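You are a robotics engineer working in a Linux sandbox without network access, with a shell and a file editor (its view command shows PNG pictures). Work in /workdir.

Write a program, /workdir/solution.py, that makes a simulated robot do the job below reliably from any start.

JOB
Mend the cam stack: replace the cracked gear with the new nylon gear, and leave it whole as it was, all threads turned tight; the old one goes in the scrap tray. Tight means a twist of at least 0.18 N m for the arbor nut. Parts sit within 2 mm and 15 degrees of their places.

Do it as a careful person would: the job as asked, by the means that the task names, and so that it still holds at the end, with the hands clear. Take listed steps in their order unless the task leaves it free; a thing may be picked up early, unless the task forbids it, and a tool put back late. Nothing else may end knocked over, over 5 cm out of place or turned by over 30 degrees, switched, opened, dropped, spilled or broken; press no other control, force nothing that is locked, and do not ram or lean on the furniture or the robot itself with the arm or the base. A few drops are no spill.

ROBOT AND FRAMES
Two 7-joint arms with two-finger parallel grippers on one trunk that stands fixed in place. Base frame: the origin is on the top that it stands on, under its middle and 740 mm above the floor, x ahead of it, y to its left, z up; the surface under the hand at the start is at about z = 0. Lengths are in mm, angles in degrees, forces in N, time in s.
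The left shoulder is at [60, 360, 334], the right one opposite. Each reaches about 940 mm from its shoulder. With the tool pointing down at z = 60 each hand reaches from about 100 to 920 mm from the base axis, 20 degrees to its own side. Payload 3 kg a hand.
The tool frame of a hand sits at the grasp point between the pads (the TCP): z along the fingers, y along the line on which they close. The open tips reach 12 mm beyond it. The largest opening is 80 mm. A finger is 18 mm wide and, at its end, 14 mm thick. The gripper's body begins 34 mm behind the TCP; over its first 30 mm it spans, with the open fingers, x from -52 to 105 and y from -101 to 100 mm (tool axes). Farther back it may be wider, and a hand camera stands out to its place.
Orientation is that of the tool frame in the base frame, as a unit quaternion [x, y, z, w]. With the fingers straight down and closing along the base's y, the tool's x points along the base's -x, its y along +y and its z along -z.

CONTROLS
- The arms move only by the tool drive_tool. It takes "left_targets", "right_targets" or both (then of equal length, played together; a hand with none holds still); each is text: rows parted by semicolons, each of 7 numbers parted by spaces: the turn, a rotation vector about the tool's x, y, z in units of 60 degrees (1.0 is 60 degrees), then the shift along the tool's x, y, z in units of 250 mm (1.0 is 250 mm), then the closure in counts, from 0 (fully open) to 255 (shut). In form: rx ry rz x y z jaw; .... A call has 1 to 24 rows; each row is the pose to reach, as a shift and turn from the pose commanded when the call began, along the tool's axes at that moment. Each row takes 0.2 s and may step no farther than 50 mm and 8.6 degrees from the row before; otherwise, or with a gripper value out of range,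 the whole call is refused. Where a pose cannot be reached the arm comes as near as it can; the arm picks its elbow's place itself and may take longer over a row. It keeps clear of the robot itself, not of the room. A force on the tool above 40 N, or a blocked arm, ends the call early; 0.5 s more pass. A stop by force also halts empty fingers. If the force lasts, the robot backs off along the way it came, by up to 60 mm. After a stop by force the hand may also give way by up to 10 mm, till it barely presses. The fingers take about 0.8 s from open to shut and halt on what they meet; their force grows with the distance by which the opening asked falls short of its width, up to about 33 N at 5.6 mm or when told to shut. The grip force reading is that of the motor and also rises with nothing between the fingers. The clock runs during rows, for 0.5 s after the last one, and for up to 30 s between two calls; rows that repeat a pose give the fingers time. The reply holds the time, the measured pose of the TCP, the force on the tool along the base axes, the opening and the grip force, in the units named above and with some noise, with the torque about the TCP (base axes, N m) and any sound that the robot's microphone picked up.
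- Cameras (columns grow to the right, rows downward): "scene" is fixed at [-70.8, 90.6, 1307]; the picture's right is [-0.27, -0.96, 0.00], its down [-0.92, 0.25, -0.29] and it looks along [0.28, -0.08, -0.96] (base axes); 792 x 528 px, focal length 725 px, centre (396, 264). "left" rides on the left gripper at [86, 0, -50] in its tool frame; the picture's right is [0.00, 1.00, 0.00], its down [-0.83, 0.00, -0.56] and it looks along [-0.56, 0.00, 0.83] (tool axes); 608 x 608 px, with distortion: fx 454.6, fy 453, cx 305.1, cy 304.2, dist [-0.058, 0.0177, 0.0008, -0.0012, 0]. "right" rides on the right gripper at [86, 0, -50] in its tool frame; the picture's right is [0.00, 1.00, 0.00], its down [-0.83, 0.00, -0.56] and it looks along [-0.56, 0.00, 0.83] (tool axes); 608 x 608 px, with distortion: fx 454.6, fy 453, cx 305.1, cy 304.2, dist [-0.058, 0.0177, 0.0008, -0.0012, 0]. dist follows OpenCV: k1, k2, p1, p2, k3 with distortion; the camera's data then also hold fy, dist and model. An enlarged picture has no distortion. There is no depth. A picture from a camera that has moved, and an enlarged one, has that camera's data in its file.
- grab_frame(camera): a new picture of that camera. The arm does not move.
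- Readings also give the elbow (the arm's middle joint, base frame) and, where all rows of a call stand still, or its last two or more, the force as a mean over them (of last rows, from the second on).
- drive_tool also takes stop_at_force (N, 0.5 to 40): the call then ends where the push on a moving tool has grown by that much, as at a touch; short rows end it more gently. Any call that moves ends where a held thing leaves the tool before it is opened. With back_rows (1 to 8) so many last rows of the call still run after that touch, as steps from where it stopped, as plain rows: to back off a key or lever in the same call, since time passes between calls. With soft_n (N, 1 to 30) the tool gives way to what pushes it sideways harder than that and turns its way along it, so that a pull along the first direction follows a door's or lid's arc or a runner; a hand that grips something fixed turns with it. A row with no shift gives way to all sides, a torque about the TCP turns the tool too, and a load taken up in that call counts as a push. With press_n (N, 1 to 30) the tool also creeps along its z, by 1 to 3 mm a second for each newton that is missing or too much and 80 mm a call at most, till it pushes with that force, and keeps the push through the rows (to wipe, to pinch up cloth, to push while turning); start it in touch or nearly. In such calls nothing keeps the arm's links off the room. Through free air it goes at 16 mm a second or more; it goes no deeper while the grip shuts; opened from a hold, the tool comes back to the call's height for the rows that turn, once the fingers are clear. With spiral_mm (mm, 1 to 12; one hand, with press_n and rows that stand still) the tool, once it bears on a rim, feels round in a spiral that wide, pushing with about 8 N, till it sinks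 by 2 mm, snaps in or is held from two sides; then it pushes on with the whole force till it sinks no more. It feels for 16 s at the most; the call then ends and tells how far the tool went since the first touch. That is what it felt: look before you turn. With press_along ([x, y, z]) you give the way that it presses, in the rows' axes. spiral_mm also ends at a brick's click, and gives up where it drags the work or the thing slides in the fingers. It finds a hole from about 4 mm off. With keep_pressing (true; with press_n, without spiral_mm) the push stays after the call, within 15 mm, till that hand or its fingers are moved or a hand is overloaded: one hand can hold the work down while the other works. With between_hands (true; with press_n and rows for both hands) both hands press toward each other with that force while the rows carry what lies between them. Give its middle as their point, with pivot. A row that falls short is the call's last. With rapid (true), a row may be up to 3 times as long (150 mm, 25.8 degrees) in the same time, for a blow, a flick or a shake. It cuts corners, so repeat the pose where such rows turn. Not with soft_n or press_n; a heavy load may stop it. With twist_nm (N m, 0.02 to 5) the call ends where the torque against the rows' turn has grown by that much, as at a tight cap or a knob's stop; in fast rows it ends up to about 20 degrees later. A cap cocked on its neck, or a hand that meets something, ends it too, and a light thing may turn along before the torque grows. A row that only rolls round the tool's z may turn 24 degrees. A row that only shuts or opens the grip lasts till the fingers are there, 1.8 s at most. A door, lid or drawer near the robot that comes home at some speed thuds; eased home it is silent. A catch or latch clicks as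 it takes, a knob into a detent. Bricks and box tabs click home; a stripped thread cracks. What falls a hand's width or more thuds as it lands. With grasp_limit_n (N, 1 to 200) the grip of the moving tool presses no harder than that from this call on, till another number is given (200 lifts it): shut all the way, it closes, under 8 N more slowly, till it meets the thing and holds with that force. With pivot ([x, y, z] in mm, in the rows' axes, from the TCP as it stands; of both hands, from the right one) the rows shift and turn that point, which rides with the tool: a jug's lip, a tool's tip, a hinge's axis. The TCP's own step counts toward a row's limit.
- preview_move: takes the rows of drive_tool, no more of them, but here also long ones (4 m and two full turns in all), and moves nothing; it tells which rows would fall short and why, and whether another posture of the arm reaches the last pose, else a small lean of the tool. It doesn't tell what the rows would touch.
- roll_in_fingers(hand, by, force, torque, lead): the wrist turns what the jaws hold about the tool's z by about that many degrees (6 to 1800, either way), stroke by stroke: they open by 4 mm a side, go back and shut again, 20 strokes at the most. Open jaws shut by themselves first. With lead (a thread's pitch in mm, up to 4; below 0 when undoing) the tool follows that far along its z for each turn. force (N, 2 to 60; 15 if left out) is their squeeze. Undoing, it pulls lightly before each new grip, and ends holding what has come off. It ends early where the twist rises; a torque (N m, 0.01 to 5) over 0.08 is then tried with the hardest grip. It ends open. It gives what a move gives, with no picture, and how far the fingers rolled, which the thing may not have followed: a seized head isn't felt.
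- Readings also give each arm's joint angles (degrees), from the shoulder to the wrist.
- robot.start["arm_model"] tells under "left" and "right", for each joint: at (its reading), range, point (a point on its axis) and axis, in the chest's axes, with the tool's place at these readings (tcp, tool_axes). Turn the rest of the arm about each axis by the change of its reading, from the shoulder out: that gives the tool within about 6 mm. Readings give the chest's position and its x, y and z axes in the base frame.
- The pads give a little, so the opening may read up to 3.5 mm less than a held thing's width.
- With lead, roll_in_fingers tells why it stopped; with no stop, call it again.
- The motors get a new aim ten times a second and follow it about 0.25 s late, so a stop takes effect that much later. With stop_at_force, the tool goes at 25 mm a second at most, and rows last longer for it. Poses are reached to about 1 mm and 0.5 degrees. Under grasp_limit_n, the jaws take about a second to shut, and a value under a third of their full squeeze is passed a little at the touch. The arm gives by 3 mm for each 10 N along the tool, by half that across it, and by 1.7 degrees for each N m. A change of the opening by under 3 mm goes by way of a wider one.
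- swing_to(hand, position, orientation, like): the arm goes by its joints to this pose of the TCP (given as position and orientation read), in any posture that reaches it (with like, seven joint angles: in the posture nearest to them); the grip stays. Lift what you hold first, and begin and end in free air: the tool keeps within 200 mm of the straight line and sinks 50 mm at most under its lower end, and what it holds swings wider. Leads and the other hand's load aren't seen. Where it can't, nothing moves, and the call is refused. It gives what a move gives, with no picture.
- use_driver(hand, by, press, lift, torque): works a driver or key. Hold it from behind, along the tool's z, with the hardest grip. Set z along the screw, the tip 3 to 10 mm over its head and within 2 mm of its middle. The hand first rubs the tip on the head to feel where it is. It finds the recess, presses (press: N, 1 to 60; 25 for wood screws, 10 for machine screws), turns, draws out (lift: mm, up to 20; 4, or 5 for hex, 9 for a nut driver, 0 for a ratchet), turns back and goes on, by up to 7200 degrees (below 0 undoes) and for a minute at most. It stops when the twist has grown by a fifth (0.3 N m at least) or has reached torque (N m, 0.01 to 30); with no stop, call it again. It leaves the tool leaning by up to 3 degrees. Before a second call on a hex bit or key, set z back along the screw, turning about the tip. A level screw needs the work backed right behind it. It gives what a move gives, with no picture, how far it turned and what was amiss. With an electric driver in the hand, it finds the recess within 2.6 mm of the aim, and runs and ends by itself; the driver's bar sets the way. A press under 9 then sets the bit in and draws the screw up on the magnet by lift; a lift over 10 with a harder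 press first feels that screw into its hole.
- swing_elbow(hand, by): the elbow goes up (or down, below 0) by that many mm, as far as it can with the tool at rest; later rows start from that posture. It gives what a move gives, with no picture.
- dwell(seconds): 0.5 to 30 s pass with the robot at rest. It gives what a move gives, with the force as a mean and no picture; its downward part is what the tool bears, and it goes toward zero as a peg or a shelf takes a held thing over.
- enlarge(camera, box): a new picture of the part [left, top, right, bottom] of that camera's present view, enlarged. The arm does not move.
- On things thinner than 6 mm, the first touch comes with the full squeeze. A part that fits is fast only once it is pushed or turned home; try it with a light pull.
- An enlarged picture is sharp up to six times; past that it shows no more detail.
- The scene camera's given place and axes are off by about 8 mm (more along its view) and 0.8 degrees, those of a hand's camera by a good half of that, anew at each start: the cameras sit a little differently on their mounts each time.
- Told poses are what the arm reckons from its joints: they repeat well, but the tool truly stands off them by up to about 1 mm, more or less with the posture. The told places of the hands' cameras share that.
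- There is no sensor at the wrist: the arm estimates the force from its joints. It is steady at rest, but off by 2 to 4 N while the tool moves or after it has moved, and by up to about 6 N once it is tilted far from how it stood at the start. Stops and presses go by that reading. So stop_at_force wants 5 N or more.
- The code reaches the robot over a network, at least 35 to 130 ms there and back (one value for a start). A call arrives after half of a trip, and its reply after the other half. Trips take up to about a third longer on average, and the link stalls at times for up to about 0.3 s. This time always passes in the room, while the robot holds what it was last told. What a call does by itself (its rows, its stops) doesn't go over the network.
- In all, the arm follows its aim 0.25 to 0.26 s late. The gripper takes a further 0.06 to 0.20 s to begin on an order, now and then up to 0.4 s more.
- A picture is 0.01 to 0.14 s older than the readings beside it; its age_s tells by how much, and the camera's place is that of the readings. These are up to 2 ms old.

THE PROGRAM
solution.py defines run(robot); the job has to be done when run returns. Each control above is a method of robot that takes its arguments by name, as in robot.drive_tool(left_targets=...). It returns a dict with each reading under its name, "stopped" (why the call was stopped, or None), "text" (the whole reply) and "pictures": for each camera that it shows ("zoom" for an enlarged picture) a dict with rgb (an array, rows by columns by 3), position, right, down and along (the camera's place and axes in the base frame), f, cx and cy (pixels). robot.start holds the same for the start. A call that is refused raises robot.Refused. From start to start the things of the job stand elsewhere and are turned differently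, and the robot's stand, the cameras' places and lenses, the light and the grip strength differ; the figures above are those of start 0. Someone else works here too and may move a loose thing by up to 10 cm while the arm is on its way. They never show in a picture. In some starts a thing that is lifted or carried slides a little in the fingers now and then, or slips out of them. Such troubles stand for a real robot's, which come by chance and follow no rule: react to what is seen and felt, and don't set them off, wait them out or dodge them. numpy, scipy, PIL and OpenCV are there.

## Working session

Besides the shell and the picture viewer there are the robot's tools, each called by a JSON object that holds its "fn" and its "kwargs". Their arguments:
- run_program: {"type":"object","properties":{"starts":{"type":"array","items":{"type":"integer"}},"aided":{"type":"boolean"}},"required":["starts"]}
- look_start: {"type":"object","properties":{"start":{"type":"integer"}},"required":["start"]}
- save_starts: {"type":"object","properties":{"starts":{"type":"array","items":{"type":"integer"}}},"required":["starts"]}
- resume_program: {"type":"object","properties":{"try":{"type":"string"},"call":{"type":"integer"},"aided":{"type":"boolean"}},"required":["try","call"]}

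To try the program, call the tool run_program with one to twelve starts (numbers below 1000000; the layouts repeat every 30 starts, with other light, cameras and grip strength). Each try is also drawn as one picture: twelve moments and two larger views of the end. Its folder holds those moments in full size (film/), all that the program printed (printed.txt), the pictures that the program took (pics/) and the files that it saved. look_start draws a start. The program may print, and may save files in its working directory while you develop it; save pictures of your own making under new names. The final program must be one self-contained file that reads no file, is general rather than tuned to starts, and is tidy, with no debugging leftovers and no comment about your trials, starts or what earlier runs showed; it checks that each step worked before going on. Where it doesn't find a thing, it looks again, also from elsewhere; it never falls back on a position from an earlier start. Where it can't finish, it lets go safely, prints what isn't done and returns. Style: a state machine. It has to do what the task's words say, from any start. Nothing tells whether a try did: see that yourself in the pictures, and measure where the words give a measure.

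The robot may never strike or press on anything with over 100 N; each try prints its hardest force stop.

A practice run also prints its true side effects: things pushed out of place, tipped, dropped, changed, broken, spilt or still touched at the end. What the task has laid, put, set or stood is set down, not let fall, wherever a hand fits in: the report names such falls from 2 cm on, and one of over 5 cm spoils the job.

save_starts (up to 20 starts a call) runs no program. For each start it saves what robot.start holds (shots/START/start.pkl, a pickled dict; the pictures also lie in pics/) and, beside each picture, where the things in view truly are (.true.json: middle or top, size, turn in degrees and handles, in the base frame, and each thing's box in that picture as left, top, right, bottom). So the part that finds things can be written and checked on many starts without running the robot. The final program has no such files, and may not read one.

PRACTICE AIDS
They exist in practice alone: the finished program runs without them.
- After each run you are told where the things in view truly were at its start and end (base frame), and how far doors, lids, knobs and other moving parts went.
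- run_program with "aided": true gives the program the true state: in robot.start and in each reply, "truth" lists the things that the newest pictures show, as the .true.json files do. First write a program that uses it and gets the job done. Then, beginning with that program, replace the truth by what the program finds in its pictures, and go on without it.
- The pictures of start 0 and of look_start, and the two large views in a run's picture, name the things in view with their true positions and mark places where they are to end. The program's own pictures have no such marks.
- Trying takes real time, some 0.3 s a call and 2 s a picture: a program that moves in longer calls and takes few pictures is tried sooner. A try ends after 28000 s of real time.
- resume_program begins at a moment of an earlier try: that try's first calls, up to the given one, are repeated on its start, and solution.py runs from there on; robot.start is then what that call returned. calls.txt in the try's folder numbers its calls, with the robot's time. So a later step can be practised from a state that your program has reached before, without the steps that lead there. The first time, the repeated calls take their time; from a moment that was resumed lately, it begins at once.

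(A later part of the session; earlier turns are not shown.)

```bash
cd /workdir; awk '/^== mount nylon/,/^== fetch/' runs/014_start5/log.txt | sed 's/ q \[[^]]*\]//' | cut -c1-170; awk '/^== mount arbor/,0' runs/014_start5/log.txt | sed 's/ q \[[^]]*\]//' | cut -c1-330 | head -40
```

```text
== mount nylon gear t 443.2
    drive r t447.4  [269.0, 119.1, 145.6] h9.4 s40.1 F [-1.8, -0.9, -1.1] Tz -0.02 w 50.3  
  v36 fit_part nylon gear 0.79 (269.5 119.2 128.4 y-0.3 t0.2) 0.1s
  grip True [-0.41 -0.1  17.22] h9.7 s40.0 roll -0.1
  v37 fit_level arbor holder 0.90 (269.3 119.0 10.4 y-0.1 t0.0) 0.0s
    drive r t448.6  [267.8, 118.9, 134.6] h9.9 s40.0 F [-1.1, 0.0, -0.4] Tz 0.0 w 50.3  
    drive r t449.6  [268.2, 118.8, 127.6] h9.8 s40.0 F [-1.6, 0.7, -1.1] Tz -0.01 w 50.3  
    drive r t451.9 {'stop': 7} [268.2, 119.2, 115.2] h9.8 s40.2 F [0.3, -0.3, 0.3] Tz 0.23 w 50.3  
    drive r t454.5 {'stop': 7} [268.7, 119.2, 104.0] h9.8 s40.1 F [-0.1, 0.4, 0.4] Tz 0.09 w 50.3  
    drive r t457.9 {'stop': 7} [269.2, 119.2, 51.4] h9.8 s40.0 F [-2.3, 0.1, 0.8] Tz 0.22 w 50.3  
    drive r t459.0 {'stop': 7} [269.4, 119.0, 50.2] h9.7 s40.1 F [-1.9, -0.1, 3.8] Tz 0.25 w 50.3  
    drive r t460.2  [269.4, 119.3, 49.1] h9.7 s40.1 F [-1.1, 0.2, 0.8] Tz 0.25 w 59.3  
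    drive r t461.9  [268.9, 119.0, 151.4] h9.8 s40.0 F [-1.2, -0.2, -1.0] Tz 0.15 w 59.3  
    drive r t464.2  [269.3, 119.1, 156.8] h-0.1 s40.0 F [-1.5, -0.2, -0.3] Tz 0.18 w 80.0  
  v38 fit_level arbor holder 0.78 (269.1 119.2 10.4 y-0.0 t0.0) 0.0s
  v38 on_arbor nylon gear 0.79 rise 1.31 (0.5 0.0 23.3 y0.1 t0.0)
== fetch None t 464.2
== mount arbor nut t 602.8
    drive r t608.0  [268.3, 119.1, 232.5] h0.0 s43.7 F [-0.5, 0.3, -0.2] Tz 0.2 w 26.9  
    drive r t609.6  [268.6, 119.5, 144.8] h0.1 s43.6 F [-0.9, 1.4, 0.6] Tz 0.09 w 26.9  
  v61 fit_part arbor nut 0.90 (269.5 119.2 128.7 y0.1 t1.2) 0.0s
  grip True [-0.88 -0.   16.13] h-0.0 s43.5 roll 0.6
  v62 fit_level arbor holder 0.88 (269.3 119.4 10.3 y-0.1 t0.0) 0.0s
    drive r t610.8  [268.7, 119.4, 133.5] h0.0 s43.4 F [-0.6, 0.2, 0.0] Tz 0.11 w 26.9  
    drive r t611.7  [268.5, 119.7, 126.2] h0.0 s43.4 F [-2.5, -0.5, 0.6] Tz 0.18 w 26.9  
    drive r t614.3 {'stop': 7} [268.0, 119.5, 118.0] h0.0 s43.5 F [-2.1, 0.3, -0.7] Tz 0.35 w 26.9 stopped in row 10 (right hand): the force on the tool changed by as much as was asked; the commanded pose now lies on the row's line, as far along as the tool got 
    drive r t615.4  [268.1, 119.5, 118.0] h0.0 s43.5 F [-1.0, -0.1, -0.7] Tz 0.34 w 35.9  
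    drive r t616.4  [268.7, 119.3, 152.0] h0.0 s43.5 F [-1.4, 0.5, 0.4] Tz 0.07 w 35.9  
== screw_down None t 616.4
    drive r t618.2  [268.8, 119.2, 156.5] h-0.5 s40.1 F [-1.6, 0.6, -0.9] Tz 0.1 w 80.0  
  v63 fit_level arbor holder 0.80 (269.4 119.0 10.3 y-0.1 t0.0) 0.0s
  v63 on_arbor arbor nut 0.88 rise 7.55 (0.2 0.4 91.5 y-2.5 t0.0)
    drive r t622.4  [269.3, 119.2, 139.1] h-64.8 s0.3 F [0.2, 0.8, 1.6] Tz 0.17 w 43.0  
    drive r t623.4  [269.2, 119.4, 134.2] h-65.3 s0.3 F [0.1, 1.1, 1.3] Tz 0.09 w 43.0  
    drive r t625.0 {'stop': 8} [269.6, 118.9, 118.3] h-65.3 s0.1 F [1.0, 0.3, 1.5] Tz 0.08 w 43.0  
    drive r t625.9 {'stop': 8} [269.8, 119.0, 115.7] h-65.3 s0.1 F [0.9, -0.4, 1.2] Tz 0.24 w 43.0  
    roll_ r t680.0 {'by': 810, 'forc': 30, 'lead': 1.25, 'torq': 0.24} [268.9, 118.7, 113.3] h-155.6 s0.7 F [1.4, -0.3, 1.2] Tz 0.18 w 42.1  ['fingers rolled: 810.0', 'strokes: 6']
    drive r t683.5  [268.9, 118.6, 113.2] h-65.3 s0.2 F [0.1, 0.4, -1.4] Tz 0.12 w 43.2  
    roll_ r t737.6 {'by': 810, 'forc': 30, 'lead': 1.25, 'torq': 0.24} [270.3, 119.5, 111.8] h-155.8 s0.9 F [0.5, -0.7, 0.7] Tz 0.0 w 42.0  ['fingers rolled: 810.0', 'strokes: 6']
    drive r t741.2  [269.7, 119.0, 111.8] h-64.9 s0.3 F [1.1, -0.5, 1.8] Tz 0.04 w 43.0  
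    roll_ r t789.5 {'by': 810, 'forc': 30, 'lead': 1.25, 'torq': 0.24} [269.9, 120.1, 109.9] h-86.9 s0.3 F [0.0, 0.3, 2.6] Tz 0.09 w 42.1 the twist at the wrist rose to the torque asked for ['fingers rolled: 544.0', 'strokes: 6']
    drive r t791.2  [269.6, 119.0, 109.8] h-65.3 s0.4 F [0.0, 0.2, 1.5] Tz 0.21 w 43.2  
== tighten None t 791.2
    drive r t792.4  [269.8, 119.0, 109.8] h-65.3 s0.2 F [1.2, 0.5, 1.1] Tz 0.13 w 26.8  
    drive r t793.4  [269.6, 119.3, 109.9] h-68.7 s0.4 F [4.1, 2.5, 1.1] Tz 0.52 w 26.8  
    drive r t794.3  [269.7, 119.1, 109.9] h-72.4 s0.3 F [1.1, -0.2, 2.9] Tz 0.53 w 26.8  
    drive r t795.3  [269.6, 119.3, 109.9] h-76.4 s0.3 F [3.4, 1.8, 1.0] Tz 0.68 w 26.7  
    drive r t796.2  [269.7, 119.0, 109.8] h-80.7 s0.2 F [0.6, -1.0, 2.1] Tz 0.42 w 26.7  
    drive r t797.2  [269.7, 119.0, 109.8] h-84.6 s0.2 F [0.5, -1.1, 1.1] Tz 0.38 w 26.9  
    drive r t798.2  [269.7, 119.1, 109.8] h-89.0 s0.2 F [-0.3, -0.7, -0.2] Tz 0.38 w 26.7  
    drive r t799.1  [269.7, 119.1, 109.8] h-92.8 s0.2 F [0.8, 0.1, 0.9] Tz 0.43 w 26.8  
    drive r t800.1  [269.7, 119.1, 109.8] h-96.5 s0.2 F [1.9, 0.5, 2.3] Tz 0.6 w 26.9  
    drive r t801.3  [269.6, 119.1, 109.8] h-97.5 s0.2 F [1.3, 0.6, 1.2] Tz 0.07 w 43.8  
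    drive r t803.2  [269.7, 119.0, 110.7] h-65.3 s0.1 F [-0.5, 0.4, 1.9] Tz 0.13 w 43.8  
    drive r t804.4  [270.1, 118.8, 109.4] h-65.3 s0.1 F [1.6, 2.7, 2.0] Tz 0.08 w 27.3  
    drive r t806.1  [270.0, 118.9, 109.4] h-69.0 s0.0 F [-0.1, -0.3, 0.5] Tz 0.17 w 27.2  
    drive r t807.8  [270.0, 118.7, 109.6] h-72.9 s0.0 F [4.0, -1.4, 1.3] Tz 0.17 w 27.0  
```

```bash
cd /workdir && ls && cat src/1_geometry.py src/2_models.py
```

```text
__pycache__
dev
pics
runs
shots
solution.py
src
start0
"""Mend the cam stack: swap the cracked gear for the nylon one and scrap the old one.

The nut and the cams come off one by one and are parked on the board, the cracked gear
goes into the scrap tray, and the stack is rebuilt in its old order on the new gear.
Everything is located by fitting edge models to pictures of the hand cameras.

Poses are 4 x 4 matrices. Lengths are in mm, angles in degrees.
"""
import enum
import itertools
import math

import cv2
import numpy as np
from numpy.lib.stride_tricks import sliding_window_view
from numpy.linalg import inv, norm
from scipy.spatial.transform import Rotation


class Setback(Exception):
    """A step did not work; the job goes on after a new look."""


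class Stuck(Exception):
    """The job cannot be finished."""


# ------------------------------------------------------------------------------ geometry

def shift(x=0.0, y=0.0, z=0.0):
    pose = np.eye(4)
    pose[:3, 3] = x, y, z
    return pose


def turn(x=0.0, y=0.0, z=0.0):
    pose = np.eye(4)
    pose[:3, :3] = cv2.Rodrigues(np.radians([x, y, z], dtype=float))[0]
    return pose


def rotvec(pose):
    return Rotation.from_matrix(pose[:3, :3]).as_rotvec(degrees=True)


def carry(pose, points):
    return np.asarray(points) @ pose[:3, :3].T + pose[:3, 3]


def place(pose):
    return pose[:3, 3]


def nudge(pose, step):
    """The pose shifted by step[:3] and turned about its own origin by step[3:6]."""
    moved = turn(*step[3:6]) @ pose
    moved[:3, 3] = place(pose) + step[:3]
    return moved


def step_to(start, goal):
    """The step that nudges start onto goal."""
    return np.r_[place(goal) - place(start), rotvec(goal @ inv(start))]


def apart(one, other):
    """Level distance between two poses."""
    return norm(one[:2, 3] - other[:2, 3])


def wrap(angle):
    return (angle + 180) % 360 - 180


def yaw(pose):
    return math.degrees(math.atan2(pose[1, 0], pose[0, 0]))


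def tilt(pose):
    return math.degrees(math.acos(np.clip(pose[2, 2], -1, 1)))


def levelled(pose):
    return shift(*place(pose)) @ turn(z=yaw(pose))


def attitude(heading, slant):
    """Tool pointing down and, by slant, along the heading, with its camera ahead and on top."""
    return turn(z=heading) @ turn(y=-slant) @ turn(x=180)


def heading_of(tool):
    return math.degrees(math.atan2(tool[0, 1], -tool[1, 1]))


def grid(xs, ys, zs):
    return np.array(list(itertools.product(xs, ys, zs)), float)


def corners(boxes):
    """Corner points of boxes that are given by their lowest and highest corner."""
    return np.vstack([grid(*np.transpose(box)) for box in boxes])


def gap(pose, boxes, points):
    """Least distance between boxes that ride on the pose and the points; below 0 inside."""
    local = carry(inv(pose), points)[:, None]
    return np.maximum(boxes[:, 0] - local, local - boxes[:, 1]).max(axis=2).min()


# -------------------------------------------------------------------------------- shapes
# An edge model is an array of point pairs: a point on an edge and its close neighbour.
# A thing's origin is under its middle; the flat of a bore or of the arbor faces -x.

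def straight(start, end, count):
    start, end = np.array(start, float), np.array(end, float)
    points = start + np.linspace(0.08, 0.92, count)[:, None] * (end - start)
    return np.stack([points, points + 0.05 * (end - start) / norm(end - start)], axis=1)


def contour(radius, z, count, span=math.pi):
    """Edge round the z axis; the radius is a number or a function of the angle in radians."""
    angle = np.linspace(-span, span, count, endpoint=False)[:, None] + [0, 0.002]
    r = radius(angle) if callable(radius) else radius
    return np.stack([r * np.cos(angle), r * np.sin(angle), np.full_like(angle, z)], axis=2)


def polygon(points, z, count):
    return np.vstack([straight((*a, z), (*b, z), count)
                      for a, b in zip(points, points[1:] + points[:1])])


def rectangle(x0, x1, y0, y1, z, count):
    return polygon([(x0, y0), (x1, y0), (x1, y1), (x0, y1)], z, count)


def bore(z):
    return np.vstack([contour(6.33, z, 36, span=2.25), straight((-4.34, -4.5, z), (-4.34, 4.5, z), 24)])


def teeth(angle):
    from_crest = abs((np.degrees(angle) - 0.5) % 10 - 5)
    return 23.48 + 2.57 * np.clip(0.5 + (2.5 - from_crest) / 2.17, 0, 1)


class Thing:
    """Something on the bench: its edges, points on its surface and, once found, its pose."""

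    def __init__(self, name, colour, radius, height, edges, surface):
        self.name, self.colour = name, colour
        self.radius, self.height = radius, height
        self.edges, self.surface = edges, surface
        self.pose = None

    def middle(self, pose):
        return carry(pose, [0, 0, self.height / 2])


class Part(Thing):
    """A round part of the stack.

    width is what the jaws read when they hold it. Its rim repeats every period degrees;
    each face is given as the edges of that rim and the edges that do not repeat.
    """

    def __init__(self, name, colour, radius, height, width, period, top, underside):
        surface = np.vstack([contour(r, z, 24)[:, 0] for r in (radius, radius / 2) for z in (0, height)])
        super().__init__(name, colour, radius, height, np.vstack(top), surface)
        self.width, self.period = width, period
        self.top, self.underside = top, underside
        self.box = np.array([[(-radius, -radius, 0), (radius, radius, height)]], float)
        self.overturn = shift(z=height) @ turn(x=180)

    def lying(self, pose):
        """The frame under the middle of whichever face is down."""
        return pose if tilt(pose) < 90 else pose @ self.overturn


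def make_cam(colour, count, lobes):
    def outline(angle):
        return 21.13 + 3 * lobes(count * angle)
    pointer = polygon([(-8, 0), (-17, 3.25), (-17, -3.25)], 11, 14)
    return Part(colour + " cam", colour, 24, 11, 45.9, 360 / count,
                (contour(outline, 11, 131), np.vstack([bore(11), pointer])),
                (np.vstack([contour(outline, 3, 131), contour(18, 0, 30)]), bore(0)))


def make_gear(name, colour):
    return Part(name, colour, 26, 18, 51.2, 10,
                (np.vstack([contour(teeth, 12, 151), contour(12.45, 18, 30)]), bore(18)),
                (contour(teeth, 0, 151), bore(0)))


def make_nut():
    faces = [(contour(13.2, z, 80), contour(4.73, z, 40)) for z in (15, 0)]
    return Part("arbor nut", "steel", 14, 15, 27.4, 0, *faces)


def make_holder():
    edges = [rectangle(-47.05, 47.05, -59.1, 59.1, 15.9, 30),
             rectangle(26, 41.5, 28.1, 37.8, 35.9, 12), rectangle(26, 41.5, -37.8, -28.1, 35.9, 12)]
    surface = [grid(np.linspace(-48, 48, 13), np.linspace(-60, 60, 16), [16]),
               grid([26, 34, 42], np.linspace(-42, 42, 12), [26, 37]),
               grid([-6, 6], [-6, 6], np.linspace(24, STUD_TOP, 10))]
    return Thing("arbor holder", "slate", 77, 32, np.vstack(edges), np.vstack(surface))


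def make_tray():
    rim = rectangle(-50, 50, -55, 55, 18, 24)
    return Thing("scrap tray", "red", 75, 18, rim, np.vstack([rim[:, 0], grid([-47, 47], [-52, 52], [18])]))


CAMS = [
    ("red", 9, lambda a: 0.5 - 0.5 * np.tanh(2.5 * np.cos(a)) / math.tanh(2.5)),
    ("blue", 3, lambda a: abs(np.sin(a / 2))),
    ("green", 4, lambda a: np.maximum(0, np.cos(a)) ** 3),
    ("black", 6, lambda a: 0.5 + 0.5 * np.cos(a)),
]
BOARD_TOP = 11.0
TRAY_FLOOR = 4.0
COLLAR_TOP = 22.0
SHOULDER = 81.3
STUD_TOP = 96.0
NUT_SEAT = 84.0
PITCH = 1.25
TIGHT = 0.18

CAMERA_MOUNT = shift(86, 0, -50) @ turn(y=-34.2) @ turn(z=90)
FULLY_OPEN = 80.0


def pad_edges(opening):
    """Outline of the two dark finger pads as the hand camera sees it, in the tool frame."""
    pad = np.vstack([straight(start, end, count) for start, end, count in [
        ((8.8, 9.37, -5.9), (8.7, 9.65, 8.3), 20), ((7.65, 9.65, 10.4), (7.4, 0, 10.5), 16),
        ((8.8, 8.04, -5.9), (-8.3, 8.04, -5.9), 12), ((-8.3, 8.04, -5.9), (-8.7, 0, -5.6), 12),
        ((-8.7, 0, -5.6), (-8.8, 0, 0.9), 8)]]) + [0, opening / 2, 0]
    return np.vstack([pad, pad * [1, -1, 1]])


def finger_boxes(opening):
    inner = opening / 2
    return np.array([[(-9.3, min(ys), z0), (9.3, max(ys), z1)]
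                     for z0, z1, thick in [(-6, 12, 15), (-18, -6, 21), (-36, -18, 27)]
                     for ys in [(inner, inner + thick), (-inner, -inner - thick)]])


def hand_boxes(opening):
    """Fingers, palm, cable, camera, camera stalk and wrist, in the tool frame."""
    body = [[(-30, -102, -100), (30, 102, -34)], [(-52, -60, -130), (-30, 60, -42)],
            [(70, -18, -82), (108, 18, -40)], [(30, -8, -110), (72, 8, -62)],
            [(-65, -75, -260), (75, 75, -105)]]
    return np.vstack([finger_boxes(opening), body])


def grip_pose(heading, slant):
    """Tool pose, in a part's frame, that takes its rim with the fingertips just above its foot."""
    lean = math.radians(slant)
    reach = 1.6 + 12 * math.cos(lean) + 9 * math.sin(lean)
    return turn(z=heading) @ shift(-1.2 * math.sin(lean), 0, reach) @ attitude(0, slant)
```

```bash
cd /workdir && cat src/3_vision.py
```

```text
# -------------------------------------------------------------------------------- seeing

class View:
    """An undistorted picture of a hand camera, with the tool's pose at that moment."""

    def __init__(self, arm, picture):
        self.arm, self.tool = arm, arm.pose
        self.opening = float(arm.read("width"))
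        self.rgb = np.asarray(picture["rgb"], np.float32)
        self.tone = np.sqrt(self.rgb + 8) * 16
        self.focal = picture["f"]
        self.centre = np.array([picture["cx"], picture["cy"]])
        self.size = self.rgb.shape[0]
        self.hidden = np.zeros(self.rgb.shape[:2], np.uint8)
        self.fields = {}
        axes = np.transpose([picture["right"], picture["down"], picture["along"]])
        self.tool[:3, :3] = Rotation.from_matrix(axes).as_matrix() @ CAMERA_MOUNT[:3, :3].T

    @property
    def camera(self):
        return self.tool @ self.arm.mount

    def pixels(self, seen):
        """Where points that are given in the camera's frame show."""
        return seen[..., :2] / np.maximum(seen[..., 2:], 1) * self.focal + self.centre

    def project(self, points):
        return self.pixels(carry(inv(self.camera), points))

    def hide(self, points):
        """Leave the outline of a convex body out of all fits."""
        hull = cv2.convexHull(np.clip(self.project(points), -9000, 9000).astype(np.int32))
        cv2.fillConvexPoly(self.hidden, hull, 1)

    def hide_fingers(self):
        for box in finger_boxes(self.opening):
            self.hide(carry(self.tool, corners([box + [[-1], [1]]])))

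    def shows(self, pixels, border=3):
        inside = np.all((pixels > border) & (pixels < self.size - 1 - border), axis=-1)
        column, row = np.moveaxis(np.clip(pixels, 0, self.size - 1).astype(int), -1, 0)
        return inside & (self.hidden[row, column] == 0)

    def trace(self, seen):
        """Pixels and unit normals of edges that are given in the camera's frame."""
        pixels = self.pixels(seen)
        along = pixels[:, 1] - pixels[:, 0]
        return pixels[:, 0], along[:, ::-1] * [1, -1] / (norm(along, axis=1, keepdims=True) + 1e-12)

    def field(self, cell):
        """Edge directions as doubled angles, on a grid of about that many pixels a cell."""
        size = int(np.clip(round(self.size / cell / 8) * 8, 32, self.size))
        if size not in self.fields:
            small = cv2.GaussianBlur(cv2.resize(self.tone, (size, size), interpolation=cv2.INTER_AREA), (0, 0), 0.7)
            gx, gy = cv2.Scharr(small, -1, 1, 0) / 32, cv2.Scharr(small, -1, 0, 1) / 32
            power = (gx * gx + gy * gy).sum(axis=2)
            weight = 1 / (power + 6 * np.median(power) + 6)
            weight *= cv2.resize(self.hidden, (size, size), interpolation=cv2.INTER_NEAREST) == 0
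            self.fields[size] = np.dstack([(gx * gx - gy * gy).sum(axis=2), 2 * (gx * gy).sum(axis=2)]) * weight[..., None]
        return self.fields[size], size / self.size

    def match(self, edges, poses, reach, grain):
        """Slide each pose across the line of sight to where its edges fit; best first."""
        camera = self.camera
        back = inv(camera)
        field, zoom = self.field(grain * self.focal / carry(back, place(poses[0]))[2])
        span = math.ceil(reach / grain)
        padded = np.pad(field, [(span, span), (span, span), (0, 0)])
        windows = sliding_window_view(padded, (2 * span + 1, 2 * span + 1), axis=(0, 1))
        found = []
        for pose in poses:
            seen = carry(back @ pose, edges)
            pixels, normals = self.trace(seen)
            cells = ((pixels + 0.5) * zoom).astype(int)
            inside = np.all((cells >= 0) & (cells < len(field)), axis=1)
            scores = np.tensordot(doubled(normals[inside]), windows[cells[inside, 1], cells[inside, 0]], 2)
            row, column = np.unravel_index(scores.argmax(), scores.shape)
            across = np.array([column - span, row - span, 0]) / zoom / self.focal * seen[:, 0, 2].mean()
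            found.append((scores.max(), shift(*camera[:3, :3] @ across) @ pose))
        return [pose for _, pose in sorted(found, key=lambda entry: -entry[0])]

    def edges_near(self, seen, reach):
        """For each model edge the nearest strong edge of the picture, its normal and a weight."""
        pixels, normals = self.trace(seen)
        scale = self.focal / seen[:, 0, 2].mean()
        span = max(reach * scale, 1.5)
        steps = np.arange(-span - 1, span + 1.01, 0.5)
        line = (pixels[:, None] + steps[:, None] * normals[:, None]).astype(np.float32)
        smooth = cv2.GaussianBlur(self.tone, (0, 0), 1.1)
        profile = cv2.remap(smooth, line[..., 0], line[..., 1], cv2.INTER_LINEAR, borderMode=cv2.BORDER_REPLICATE)
        slope, steps = norm(profile[:, 2:] - profile[:, :-2], axis=2), steps[2:-2]
        before, here, after = slope[:, :-2], slope[:, 1:-1], slope[:, 2:]
        merit = np.sqrt(here) * (here >= before) * (here >= after) * np.exp(-0.7 * (steps / span) ** 2)
        best = np.arange(len(merit)), merit.argmax(axis=1)
        peak = 0.25 * (before[best] - after[best]) / (before[best] - 2 * here[best] + after[best] - 1e-6)
        found = pixels + (steps[best[1]] + np.clip(peak, -0.5, 0.5))[:, None] * normals
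        weight = np.clip(here[best] / 5 - 0.2, 0, 1) * (merit[best] > 0) * self.shows(pixels)
        return found, normals / scale, weight

    def agreement(self, edges, pose, grain):
        """How well the edges that should show do show, from 0 to 1."""
        seen = carry(inv(self.camera) @ pose, edges)
        pixels, normals = self.trace(seen)
        shown = self.shows(pixels)
        field, zoom = self.field(grain * self.focal / max(seen[:, 0, 2].mean(), 20))
        column, row = ((pixels[shown] + 0.5) * zoom).astype(int).T
        return (field[row, column] * doubled(normals[shown])).sum() / max(shown.sum(), 0.4 * len(shown))


def doubled(normals):
    x, y = normals.T
    return np.c_[x * x - y * y, 2 * x * y].astype(np.float32)


def adjust(sights, leeway, reaches):
    """Robust fit of parameters; sights(parameters) lists views with edges in their camera's frame."""
    values = np.zeros(len(leeway))
    stiffness = np.diag((0.5 / np.array(leeway, float)) ** 2)
    for reach in reaches:
        targets = [view.edges_near(seen, reach) for view, seen in sights(values)]

        def misfit(trial):
            return np.concatenate([((view.pixels(seen[:, 0]) - found) * normals).sum(axis=1)
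                                   for (view, seen), (found, normals, _) in zip(sights(trial), targets)])

        error = misfit(values)
        slopes = np.array([(misfit(values + 0.01 * unit) - error) / 0.01 for unit in np.eye(len(values))])
        trust = np.concatenate([weight for _, _, weight in targets])
        for _ in range(4):
            weighted = slopes * trust / (1 + (4 * error / reach) ** 2)
            change = -np.linalg.solve(weighted @ slopes.T + stiffness, weighted @ error + stiffness @ values)
            values, error = values + change, error + change @ slopes
    return values


LEVEL = (9, 9, 0.3, 0.02, 0.02, 9)
FREE = (9, 9, 9, 15, 15, 15)
SURE = 0.62


def fit_pose(view, edges, pose, leeway, reaches=(1.6, 1.2, 0.8, 0.5, 0.4)):
    """Refine a pose; returns how well it agrees with the view, and the pose."""
    back = inv(view.camera)
    fitted = nudge(pose, adjust(lambda step: [(view, carry(back @ nudge(pose, step), edges))], leeway, reaches))
    return view.agreement(edges, fitted, 0.62 * reaches[-1]), fitted


def best_of(fits):
    return max(fits, key=lambda fit: fit[0])


def fit_level(view, thing, guess, reach, spin):
    """Fit a thing that stands level within reach and spin of the guess."""
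    guesses = [guess @ turn(z=angle) for angle in np.arange(-spin, spin + 1, 2.0)]
    rough = view.match(thing.edges, guesses, reach, 1.6 if reach > 20 else 1.0)[0]
    return fit_pose(view, thing.edges, shift(z=place(guess)[2] - place(rough)[2]) @ rough, LEVEL,
                    (5, 3, 2, 1.4, 1, 1))


def fit_face(view, part, face, guesses, reach, leeway=FREE):
    """Fit one face of a part that lies as one of the guesses does, but spun by any angle."""
    edges, key = np.vstack(face), face[1]
    spins = np.arange(0, part.period or 1, 2.5)
    rough = view.match(edges, [guess @ turn(z=spin) for guess in guesses for spin in spins], reach, 0.6)[0]
    pose = fit_pose(view, edges, rough, leeway)[1]
    if part.period:
        pose = view.match(key, [pose @ turn(z=spin) for spin in np.arange(0, 360, part.period)], 1, 0.3)[0]
        keyed = fit_pose(view, key, pose, (1, 1, 0.1, 0.1, 0.1, 60), (1, 0.7, 0.5))[1]
        pose = pose @ turn(z=part.period * round(yaw(inv(pose) @ keyed) / part.period))
    return fit_pose(view, edges, pose, leeway)


def leanings(view, part, guess, reach):
    """A few distinct ways in which a plain ring of the part's size may lie near the guess."""
    rim, key = part.top
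    ring = np.vstack([contour(np.median(norm(rim[:, 0, :2], axis=1)), rim[0, 0, 2], 60),
                      contour(norm(key[0, 0, :2]) - 0.4, key[0, 0, 2], 20)])
    centred = guess @ shift(z=part.height / 2)
    sight = place(centred) - place(view.camera)
    guesses = [shift(*sight * depth) @ centred @ turn(x, y) @ shift(z=-part.height / 2)
               for x, y, depth in grid(range(-48, 49, 6), range(-48, 49, 6), (-0.1, -0.05, 0, 0.05))
               if math.hypot(x, y) < 50]
    picked = []
    for pose in view.match(ring, guesses, reach, 1.3)[:120]:
        if all(tilt(inv(other) @ pose) > 11 for other in picked):
            picked.append(pose)
    return picked[:5]


def fit_part(view, part, guess, reach, either_face=True):
    """Fit a part near the guess however it leans; returns the agreement and the pose."""
    faces = [(part.top, np.eye(4), 0), (part.underside, part.overturn, 0.06)]
    if not (either_face and part.period):
        faces = [faces[tilt(guess) > 90]]

    def fits(lying, within):
        for face, flip, doubt in faces:
            score, pose = fit_face(view, part, face, [lying @ flip], within)
            yield score - doubt * (len(faces) > 1), pose

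    guess = part.lying(guess)
    plain = best_of(fits(guess, reach))
    if plain[0] > SURE + 0.15:
        return plain
    return best_of([plain] + [fit for lying in leanings(view, part, guess, reach) for fit in fits(lying, 3)])


def calibrate_on_pads(view):
    """Correct the camera's mount by where the finger pads show in a whole view."""
    arm, edges = view.arm, pad_edges(view.opening)
    guesses = [shift(*view.camera[:3, 2] * depth) @ view.tool for depth in np.arange(-16, 16, 0.7)]
    rough = view.match(edges, guesses, 16, 0.5)[0]
    score, seen_at = fit_pose(view, edges, rough, (5, 5, 5, 0.2, 0.2, 0.2), (1, 0.7, 0.5, 0.4))
    if score < 0.55:
        raise Setback("the %s camera does not show the finger pads" % arm.side)
    arm.mount = inv(seen_at) @ view.camera
    arm.pad_view = view


def calibrate_on_thing(arm, views, edges, pose):
    """Refine the mount and a level thing's pose together from views of it; returns the pose."""
    mount, pads = arm.mount, pad_edges(arm.pad_view.opening)

    def sights(values):
        back = inv(nudge(mount, values[:6]))
        strays = values[12:].reshape(-1, 3)
        return [(arm.pad_view, carry(back, pads))] + [
            (view, carry(back @ inv(view.tool) @ shift(*stray) @ nudge(pose, values[6:12]), edges))
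            for view, stray in zip(views, strays)]

    leeway = [2, 2, 2, 0.4, 0.4, 0.4, 9, 9, 0.1, 0.02, 0.02, 3] + [0.15] * (3 * len(views))
    values = adjust(sights, leeway, (3, 2, 1.2, 0.8, 0.6, 0.5))
    arm.mount = nudge(mount, values[:6])
    return nudge(pose, values[6:12])


CELL = 2.0
PLAN = np.stack(np.meshgrid(np.arange(0, 680, CELL), np.arange(-600, 620, CELL), indexing="ij"), axis=2)
# Colours as log ratios against the board's: red over green, blue over green, and brightness.
COLOURS = {"red": (0.85, 0.0, None), "blue": (-0.14, 0.47, None), "green": (-0.31, -0.27, None),
           "yellow": (0.37, -0.69, None), "white": (0.18, 0.12, 0.75), "black": (0.15, 0.15, -0.5),
           "slate": (0.09, 0.26, -0.2), "steel": (0.18, 0.12, None)}


def disc(inner, outer):
    """Averaging kernel for the plan, over a ring of these radii."""
    span = np.arange(-math.ceil(outer / CELL), math.ceil(outer / CELL) + 1) * CELL
    radius = np.hypot(*np.meshgrid(span, span))
    ring = (radius >= inner) & (radius <= outer)
    return ring.astype(np.float32) / ring.sum()


class Plan:
    """A whole view laid onto the level of the board, with colours relative to the board's."""

    def __init__(self, view):
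        self.view = view
        colours, self.seen = self.lay(BOARD_TOP)
        smooth = cv2.GaussianBlur(colours, (0, 0), 1.2)
        green = 1.5 * smooth[..., 1] - smooth[..., 0] - 0.5 * smooth[..., 2]
        patches = self.seen & (green > np.percentile(green[self.seen], 93) - 0.11)
        patches = cv2.morphologyEx(patches.astype(np.uint8), cv2.MORPH_OPEN, np.ones((7, 7), np.uint8))
        count, labels, stats, _ = cv2.connectedComponentsWithStats(patches)
        self.board = np.isin(labels, [k for k in range(1, count) if stats[k, cv2.CC_STAT_AREA] > 1500])
        self.reference = np.median(colours[self.board if self.board.any() else self.seen], axis=0)

    def lay(self, level):
        pixels = self.view.project(np.dstack([PLAN, np.full(PLAN.shape[:2], level)])).astype(np.float32)
        logs = np.log(cv2.GaussianBlur(self.view.rgb, (0, 0), 0.9) + 4)
        colours = cv2.remap(logs, pixels[..., 0], pixels[..., 1], cv2.INTER_LINEAR, borderMode=cv2.BORDER_REPLICATE)
        return colours, self.view.shows(pixels)

    def likeness(self, colour, level):
        colours, seen = self.lay(level)
        colours -= self.reference
        *hue, light = COLOURS[colour]
        chroma = colours[..., [0, 2]] - colours[..., [1]]
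        along, across = chroma @ hue / norm(hue), abs(chroma @ [hue[1], -hue[0]]) / norm(hue)
        like = np.clip((along - 0.8 * across) / norm(hue) * 1.5, 0, 1)
        if norm(hue) < 0.3:
            like *= np.clip((0.6 - along) / 0.2, 0, 1)
        if light:
            like *= np.clip(colours.mean(axis=2) / light, 0, 1.2) ** 2
        return (like * seen).astype(np.float32), seen

    def candidates(self, thing, allowed):
        """Likely places of a thing as (merit, x, y), best first."""
        like, seen = self.likeness(thing.colour, BOARD_TOP + 11)
        size = min(thing.radius, 54)

        def mean_over(inner, outer):
            kernel = disc(inner, outer)
            return cv2.filter2D(like, -1, kernel) / np.maximum(cv2.filter2D(np.float32(seen), -1, kernel), 0.4)

        merit = mean_over(0.3 * size, 0.8 * size) - mean_over(1.2 * size, 1.2 * size + 9)
        merit *= allowed & (cv2.filter2D(np.float32(seen), -1, disc(0, size)) > 0.92)
        peaks = (merit >= cv2.dilate(merit, np.ones((int(size),) * 2, np.uint8))) & (merit > 0.08)
        return sorted(np.c_[merit[peaks], PLAN[peaks]].tolist(), reverse=True)
```

```bash
cd /workdir && cat src/4_arm.py src/5_bench.py
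```

```text
# ---------------------------------------------------------------------------------- arms

class Chain:
    """Kinematics of one arm, with its elbow kept upright."""

    def __init__(self, model, chest):
        self.at = np.array(model["at"], float)
        self.low, self.high = np.array(model["range"], float).T
        self.low[3] = 30
        self.points = np.array(model["point"]) + chest
        self.axes = np.array(model["axis"], float)
        self.tool = shift(*(np.array(model["tcp"]) + chest))
        self.tool[:3, :3] = Rotation.from_matrix(np.transpose(model["tool_axes"])).as_matrix()

    def forward(self, joints):
        """Tool pose, and a point and the axis of each joint."""
        link, points, axes = np.eye(4), [], []
        for point, axis, angle in zip(self.points, self.axes, joints - self.at):
            points.append(carry(link, point))
            axes.append(link[:3, :3] @ axis)
            link = link @ shift(*point) @ turn(*(axis * angle)) @ shift(*-point)
        return link @ self.tool, np.array(points), np.array(axes)

    def solve(self, goal):
        """Joint angles for the goal and their least distance from a limit (below 0: out of reach)."""
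        away = place(goal) - self.points[0]
        joints = np.array([self.axes[0, 2] * math.degrees(math.atan2(away[1], away[0])), 10, 0, 125, 0, 50, 0])
        joints[6] = self.axes[6, 2] * (heading_of(goal) - heading_of(self.forward(joints)[0]))
        for _ in range(25):
            tool, points, axes = self.forward(joints)
            error = step_to(tool, goal) * [1, 1, 1, 3, 3, 3]
            if norm(error) < 1:
                middle = (self.low + self.high) / 2
                joints = middle + wrap(joints - middle)
                return joints, np.minimum(joints - self.low, self.high - joints).min()
            rates = np.c_[np.radians(np.cross(axes, place(tool) - points)), 3 * axes]
            rates[2] = 0
            change = np.linalg.solve(rates @ rates.T + 0.02 * np.eye(7), rates @ error)
            joints = joints + change / max(1, abs(change).max() / 25)
        return joints, -90.0


def paced(poses, stride):
    """Poses along a path, one for each row, easing in and out."""
    steps = [step_to(a, b) for a, b in zip(poses, poses[1:])]
    marks = np.cumsum([0] + [max(norm(s[:3]) / stride, norm(s[3:]) / 8.2, 1e-6) for s in steps])
    count = math.ceil(marks[-1])
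    shares = np.cumsum([0.3, 0.7] + [1] * (count - 1) + [0.3]) if count > 1 else np.ones(1)
    where = np.interp(shares / shares[-1] * marks[-1], marks, range(len(marks)))
    legs = np.minimum(where.astype(int), len(steps) - 1)
    return [nudge(poses[leg], steps[leg] * (at - leg)) for leg, at in zip(legs, where)]


class Aim:
    """Estimate of the commanded pose. Rows count from it, and friction scatters the tool round it."""

    SCATTER = np.diag([0.45] * 3 + [0.25] * 3) ** 2

    def __init__(self, measured):
        self.pose, self.doubt = measured, 3 * self.SCATTER

    def advance(self, goal):
        lever = np.eye(6)
        lever[:3, 3:] = np.radians(np.cross(np.eye(3), place(goal) - place(self.pose))).T
        self.pose, self.doubt = goal, lever @ self.doubt @ lever.T + 0.01 * self.SCATTER

    def correct(self, measured):
        miss = step_to(self.pose, measured)
        if miss @ inv(self.doubt + self.SCATTER) @ miss > 40:
            self.doubt = self.doubt + 9 * self.SCATTER
        gain = self.doubt @ inv(self.doubt + self.SCATTER)
        self.pose, self.doubt = nudge(self.pose, gain @ miss), self.doubt - gain @ self.doubt


class Arm:
    """One arm with its gripper and its camera."""

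    def __init__(self, robot, side):
        self.robot, self.side = robot, side
        self.reply = robot.start
        self.chain = Chain(robot.start["arm_model"][side], robot.start["chest position"])
        self.shoulder = self.chain.points[0]
        self.aim = Aim(self.pose)
        self.opening = FULLY_OPEN
        self.mount = CAMERA_MOUNT
        self.pad_view = None
        self.load = None
        self.hold = None

    def read(self, name):
        return np.array(self.reply[self.side + "_" + name], float)

    @property
    def pose(self):
        pose = shift(*self.read("position"))
        pose[:3, :3] = Rotation.from_quat(self.read("orientation")).as_matrix()
        return pose

    def rows(self, poses):
        back = inv(self.aim.pose)
        jaw = round(255 * (1 - self.opening / FULLY_OPEN))
        rows = [" ".join("%.5f" % v for v in (*rotvec(back @ pose) / 60, *place(back @ pose) / 250)) + " %d" % jaw
                for pose in poses]
        return {self.side + "_targets": "; ".join(rows)}

    def can_follow(self, poses):
        try:
            return "every row is in reach" in self.robot.preview_move(**self.rows(poses))["text"]
        except self.robot.Refused:
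            return False

    def drive(self, poses, **options):
        """Play the poses as rows; returns why the arm stopped early, or None."""
        while poses:
            poses = paced([self.aim.pose, poses[0]], 48) + poses[1:]
            batch, poses = poses[:21], poses[21:]
            self.reply = self.robot.drive_tool(**self.rows(batch), **options)
            self.aim.advance(batch[-1])
            if self.reply["stopped"] or "out of reach" in self.reply["text"]:
                self.aim = Aim(self.pose)
                return self.reply["stopped"] or "out of reach"
        return None

    def follow(self, *legs):
        """Move through free air along the legs, each a list of poses."""
        poses = [pose for leg in legs for pose in paced(leg, 30 if self.load else 44)]
        stopped = self.drive(poses + poses[-1:])
        self.check_load()
        if stopped:
            raise Setback("the %s arm stopped on its way: %s" % (self.side, stopped))
        self.aim.correct(self.pose)

    def move(self, goal):
        self.follow([self.aim.pose, goal])

    def rise(self, height):
        self.move(shift(z=height) @ self.aim.pose)

    def feel(self, goal, stride, force):
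        """Move slowly toward the goal; True if a touch ended the move."""
        start = self.aim.pose
        step = step_to(start, goal)
        count = math.ceil(max(norm(step[:3]) / stride, norm(step[3:]) / 4, 1))
        stopped = self.drive([nudge(start, step * (k + 1) / count) for k in range(count)], stop_at_force=force)
        self.check_load()
        return bool(stopped)

    def set_jaws(self, opening):
        self.opening = min(opening, FULLY_OPEN)
        self.drive([self.aim.pose] * 2)

    def holds(self, part):
        return abs(self.read("width") - part.width) < 3.5

    def check_load(self):
        if self.load and self.read("width") < 0.7 * self.load.width:
            lost, self.load = self.load, None
            lost.pose = None
            raise Setback("the %s slipped out of the fingers" % lost.name)

    def roll(self, **options):
        """Turn a nut stroke by stroke; returns why the turning ended early, or None."""
        self.reply = self.robot.roll_in_fingers(hand=self.side, **options)
        self.aim = Aim(self.pose)
        return self.reply["stopped"]

    def swing(self, goal):
        """Go to the goal by the joints, into the upright posture."""
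        self.reply = self.robot.swing_to(
            hand=self.side, position=place(goal).tolist(), like=self.chain.solve(goal)[0].tolist(),
            orientation=Rotation.from_matrix(goal[:3, :3]).as_quat().tolist())
        self.aim = Aim(self.pose)
        self.check_load()
        if self.reply["stopped"]:
            raise Setback("the %s arm stopped in a swing: %s" % (self.side, self.reply["stopped"]))

    def picture(self, point=None, radius=0):
        """The camera's whole view, or the part within radius of a point."""
        centre, half = np.array([304, 304]), 304
        if point is not None:
            seen = carry(inv(self.pose @ self.mount), point)
            scale = self.robot.start["pictures"][self.side]["f"] / max(seen[2], 20)
            half = int(np.clip(radius * scale, 52, 304))
            centre = np.clip(304 + seen[:2] * scale, half, 608 - half).astype(int)
        box = np.r_[centre - half, centre + half].tolist()
        return View(self, self.robot.enlarge(camera=self.side, box=box)["pictures"]["zoom"])


# ----------------------------------------------------------------------------- the bench

class Bench:
    """What is known of the things, and which room they leave the hands."""

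    def __init__(self, arms):
        self.arms = arms
        self.holder, self.tray, self.nut = make_holder(), make_tray(), make_nut()
        self.old_gear, self.new_gear = make_gear("cracked gear", "yellow"), make_gear("nylon gear", "white")
        self.cams = [make_cam(*cam) for cam in CAMS]
        self.things = [self.holder, self.tray, self.new_gear, self.old_gear, *self.cams, self.nut]
        self.stack = [self.old_gear, *self.cams, self.nut]
        self.board = None
        self.bumps = []
        mast = [grid(range(-30, 91, 15), (-45, -22, 0, 22, 45), (40, 70, 100))]
        mast += [contour(28, z, 10)[:, 0] + [60 - z / 3, 0, 0] for z in range(130, 600, 40)]
        columns = [contour(72, z, 20)[:, 0] + arm.shoulder * [1, 1, 0] for arm in arms for z in range(10, 420, 40)]
        self.robot_body = np.vstack(mast + columns)

    def missing(self):
        away = self.stack + [arm.load for arm in self.arms]
        return [thing for thing in self.things if thing.pose is None and thing not in away]

    def seat(self, level):
        """Pose of the part that has so many parts of the stack below it."""
        return self.holder.pose @ shift(z=COLLAR_TOP + sum(part.height for part in self.stack[:level]))

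    def is_scrapped(self):
        if self.old_gear.pose is None or self.tray.pose is None:
            return False
        inside = inv(self.tray.pose) @ self.old_gear.lying(self.old_gear.pose)
        return np.all(abs(place(inside) - [0, 0, TRAY_FLOOR]) < [22, 27, 5]) and tilt(inside) < 10

    def on_board(self, points, margin=0):
        pose, half = self.board
        return np.all(abs(carry(inv(pose), points)[..., :2]) < half - margin, axis=-1)

    def set_board(self, plans):
        area = np.any([plan.board for plan in plans], axis=0)
        count, labels, stats, _ = cv2.connectedComponentsWithStats(area.astype(np.uint8))
        if count < 2:
            raise Setback("the board is not in view")
        largest = labels == 1 + stats[1:, cv2.CC_STAT_AREA].argmax()
        centre, _, angle = cv2.minAreaRect(PLAN[largest].astype(np.float32))
        pose = shift(*centre, BOARD_TOP) @ turn(z=(angle + 45) % 90 - 45)
        self.board = pose, abs((PLAN[largest] - centre) @ pose[:2, :2]).max(axis=0) + 3

    def obstacles(self, but=()):
        """Points on all that a hand must not touch; the leaflet leans back behind the board."""
        points = [self.robot_body, *self.bumps]
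        if self.board:
            pose, half = self.board
            leaflet = grid([half[0] + 15], np.arange(-half[1], half[1], 20), range(0, 270, 22))
            points.append(carry(pose, leaflet + leaflet[:, 2:] * [0.42, 0, 0]))
        points += [carry(thing.pose, thing.surface) for thing in self.things
                   if thing.pose is not None and thing not in but]
        if self.holder.pose is not None and self.holder not in but:
            points += [carry(self.seat(level), part.surface) for level, part in enumerate(self.stack)]
        return np.vstack(points)

    def headroom(self, points):
        ground = BOARD_TOP * self.on_board(points) if self.board else BOARD_TOP
        return (points[:, 2] - ground).min()

    def hide_stack(self, view, levels):
        """Hide the arbor and the lowest parts on it."""
        view.hide(carry(self.holder.pose, np.vstack([contour(13.5, z, 12)[:, 0] for z in (16, COLLAR_TOP)])))
        self.hide_arbor(view, COLLAR_TOP)
        for level, part in enumerate(self.stack[:levels]):
            view.hide(carry(self.seat(level), part.surface))

    def hide_arbor(self, view, above):
        if above < STUD_TOP:
            radius = 6.3 if above < SHOULDER else 4
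            view.hide(carry(self.holder.pose, np.vstack([contour(radius, z, 12)[:, 0] for z in (above, STUD_TOP)])))


def sweep(start, goal, swing, floor):
    """Tool poses from start to goal, with the heading turning by swing, no lower than floor."""
    leans = [rotvec(inv(attitude(heading_of(pose), 0)) @ pose) for pose in (start, goal)]
    haste = 3 if abs(swing) > 75 else 1
    poses = []
    for share in np.linspace(0, 1, 31):
        lean = leans[0] * max(0, 1 - haste * share) + leans[1] * max(0, 1 - haste * (1 - share))
        x, y, z = place(start) + share * (place(goal) - place(start))
        poses.append(shift(x, y, max(z, floor)) @ attitude(heading_of(start) + share * swing, 0) @ turn(*lean))
    return poses


class Pilot:
    """Takes the arms from place to place, one at a time, clear of everything known."""

    def __init__(self, bench):
        self.bench = bench
        self.at_rest = []

    @staticmethod
    def room(arm, tool, opening, points):
        room = gap(tool, hand_boxes(opening), points)
        return min(room, gap(tool @ arm.hold, arm.load.box, points)) if arm.load else room

    def ease(self, arm, tool, opening, points):
        """1 or more for a pose with room and joint travel to spare, 0 or less for an unfit one."""
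        spare = (self.room(arm, tool, opening, points) - 1) / 8
        if spare <= 0 or self.bench.headroom(carry(tool, corners(hand_boxes(opening)))) < -0.5:
            return 0
        joints, margin = arm.chain.solve(tool)
        wrist = arm.chain.forward(joints)[1][5]
        columns = min(norm((wrist - other.shoulder)[:2]) for other in self.bench.arms)
        return min(spare, (margin - 4) / 12, (columns - 165) / 40)

    def route(self, arm, goal):
        """Legs of the lowest clear way to the goal."""
        start, points = arm.aim.pose, self.bench.obstacles()
        change = (arm.chain.solve(goal)[0] - arm.read("joint angles")) * arm.chain.axes[:, 2]
        expected = change[[0, 2, 4, 6]].sum()
        swing = expected + wrap(heading_of(goal) - heading_of(start) - expected)
        hand = corners(hand_boxes(arm.opening))

        def room(tool):
            return min(self.room(arm, tool, arm.opening, points), self.bench.headroom(carry(tool, hand)))

        wanted = min(18, room(start) - 1, room(goal) - 1)
        for floor in np.arange(min(start[2, 3], goal[2, 3]), 560, 15):
            path = sweep(start, goal, swing, floor)
            if all(room(tool) >= wanted for tool in path):
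                return [[start, path[0]], path, [path[-1], goal]]
        return None

    def travel(self, arm, goal, onward=()):
        """Go to the goal if it and the onward poses are in reach; False if not."""
        legs = self.route(arm, goal)
        if not legs or not arm.can_follow([*legs[1][::2], goal, *onward]):
            return False
        arm.follow(*legs)
        return True

    def rest(self, arm):
        """Take the arm up in front of its own shoulder."""
        home = shift(*arm.shoulder * [1, 1.1, 1] + [320, 0, 180])
        if not self.travel(arm, home @ attitude(math.copysign(110, arm.shoulder[1]), 0)):
            self.untangle(arm, home)
        self.at_rest.append(arm)

    @staticmethod
    def untangle(arm, spot):
        """Rise as far as the arm will, then swing it by its joints into its upright posture."""
        arm.drive(paced([arm.pose, shift(z=max(0, 380 - arm.pose[2, 3])) @ arm.pose], 30))
        if arm.pose[2, 3] < 230:
            raise Setback("the %s arm cannot rise" % arm.side)
        arm.swing(spot @ attitude(math.copysign(110, arm.shoulder[1]), 0))

    def call(self, arm):
        """Give this arm the bench to itself."""
        self.at_rest = [other for other in self.at_rest if other is not arm]
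        for other in self.bench.arms:
            if other is not arm and other not in self.at_rest:
                self.rest(other)

    def go(self, arms, choices, opening=None, but=()):
        """Take an arm to the first pose of one of the choices, whose other poses it can reach too.

        Earlier arms and choices are preferred, and easy choices before tight ones.
        Returns the arm and the choice, or None.
        """
        points = self.bench.obstacles(but)
        for least, most in ((1, math.inf), (0, 1)):
            for arm in arms:
                width = opening or arm.opening
                fitting = (poses for poses in choices
                           if least < min(self.ease(arm, tool, width, points) for tool in poses) <= most)
                for poses in itertools.islice(fitting, 8):
                    self.call(arm)
                    if not arm.load:
                        arm.opening = width
                    if self.travel(arm, poses[0], poses[1:]):
                        return arm, poses
        return None
```

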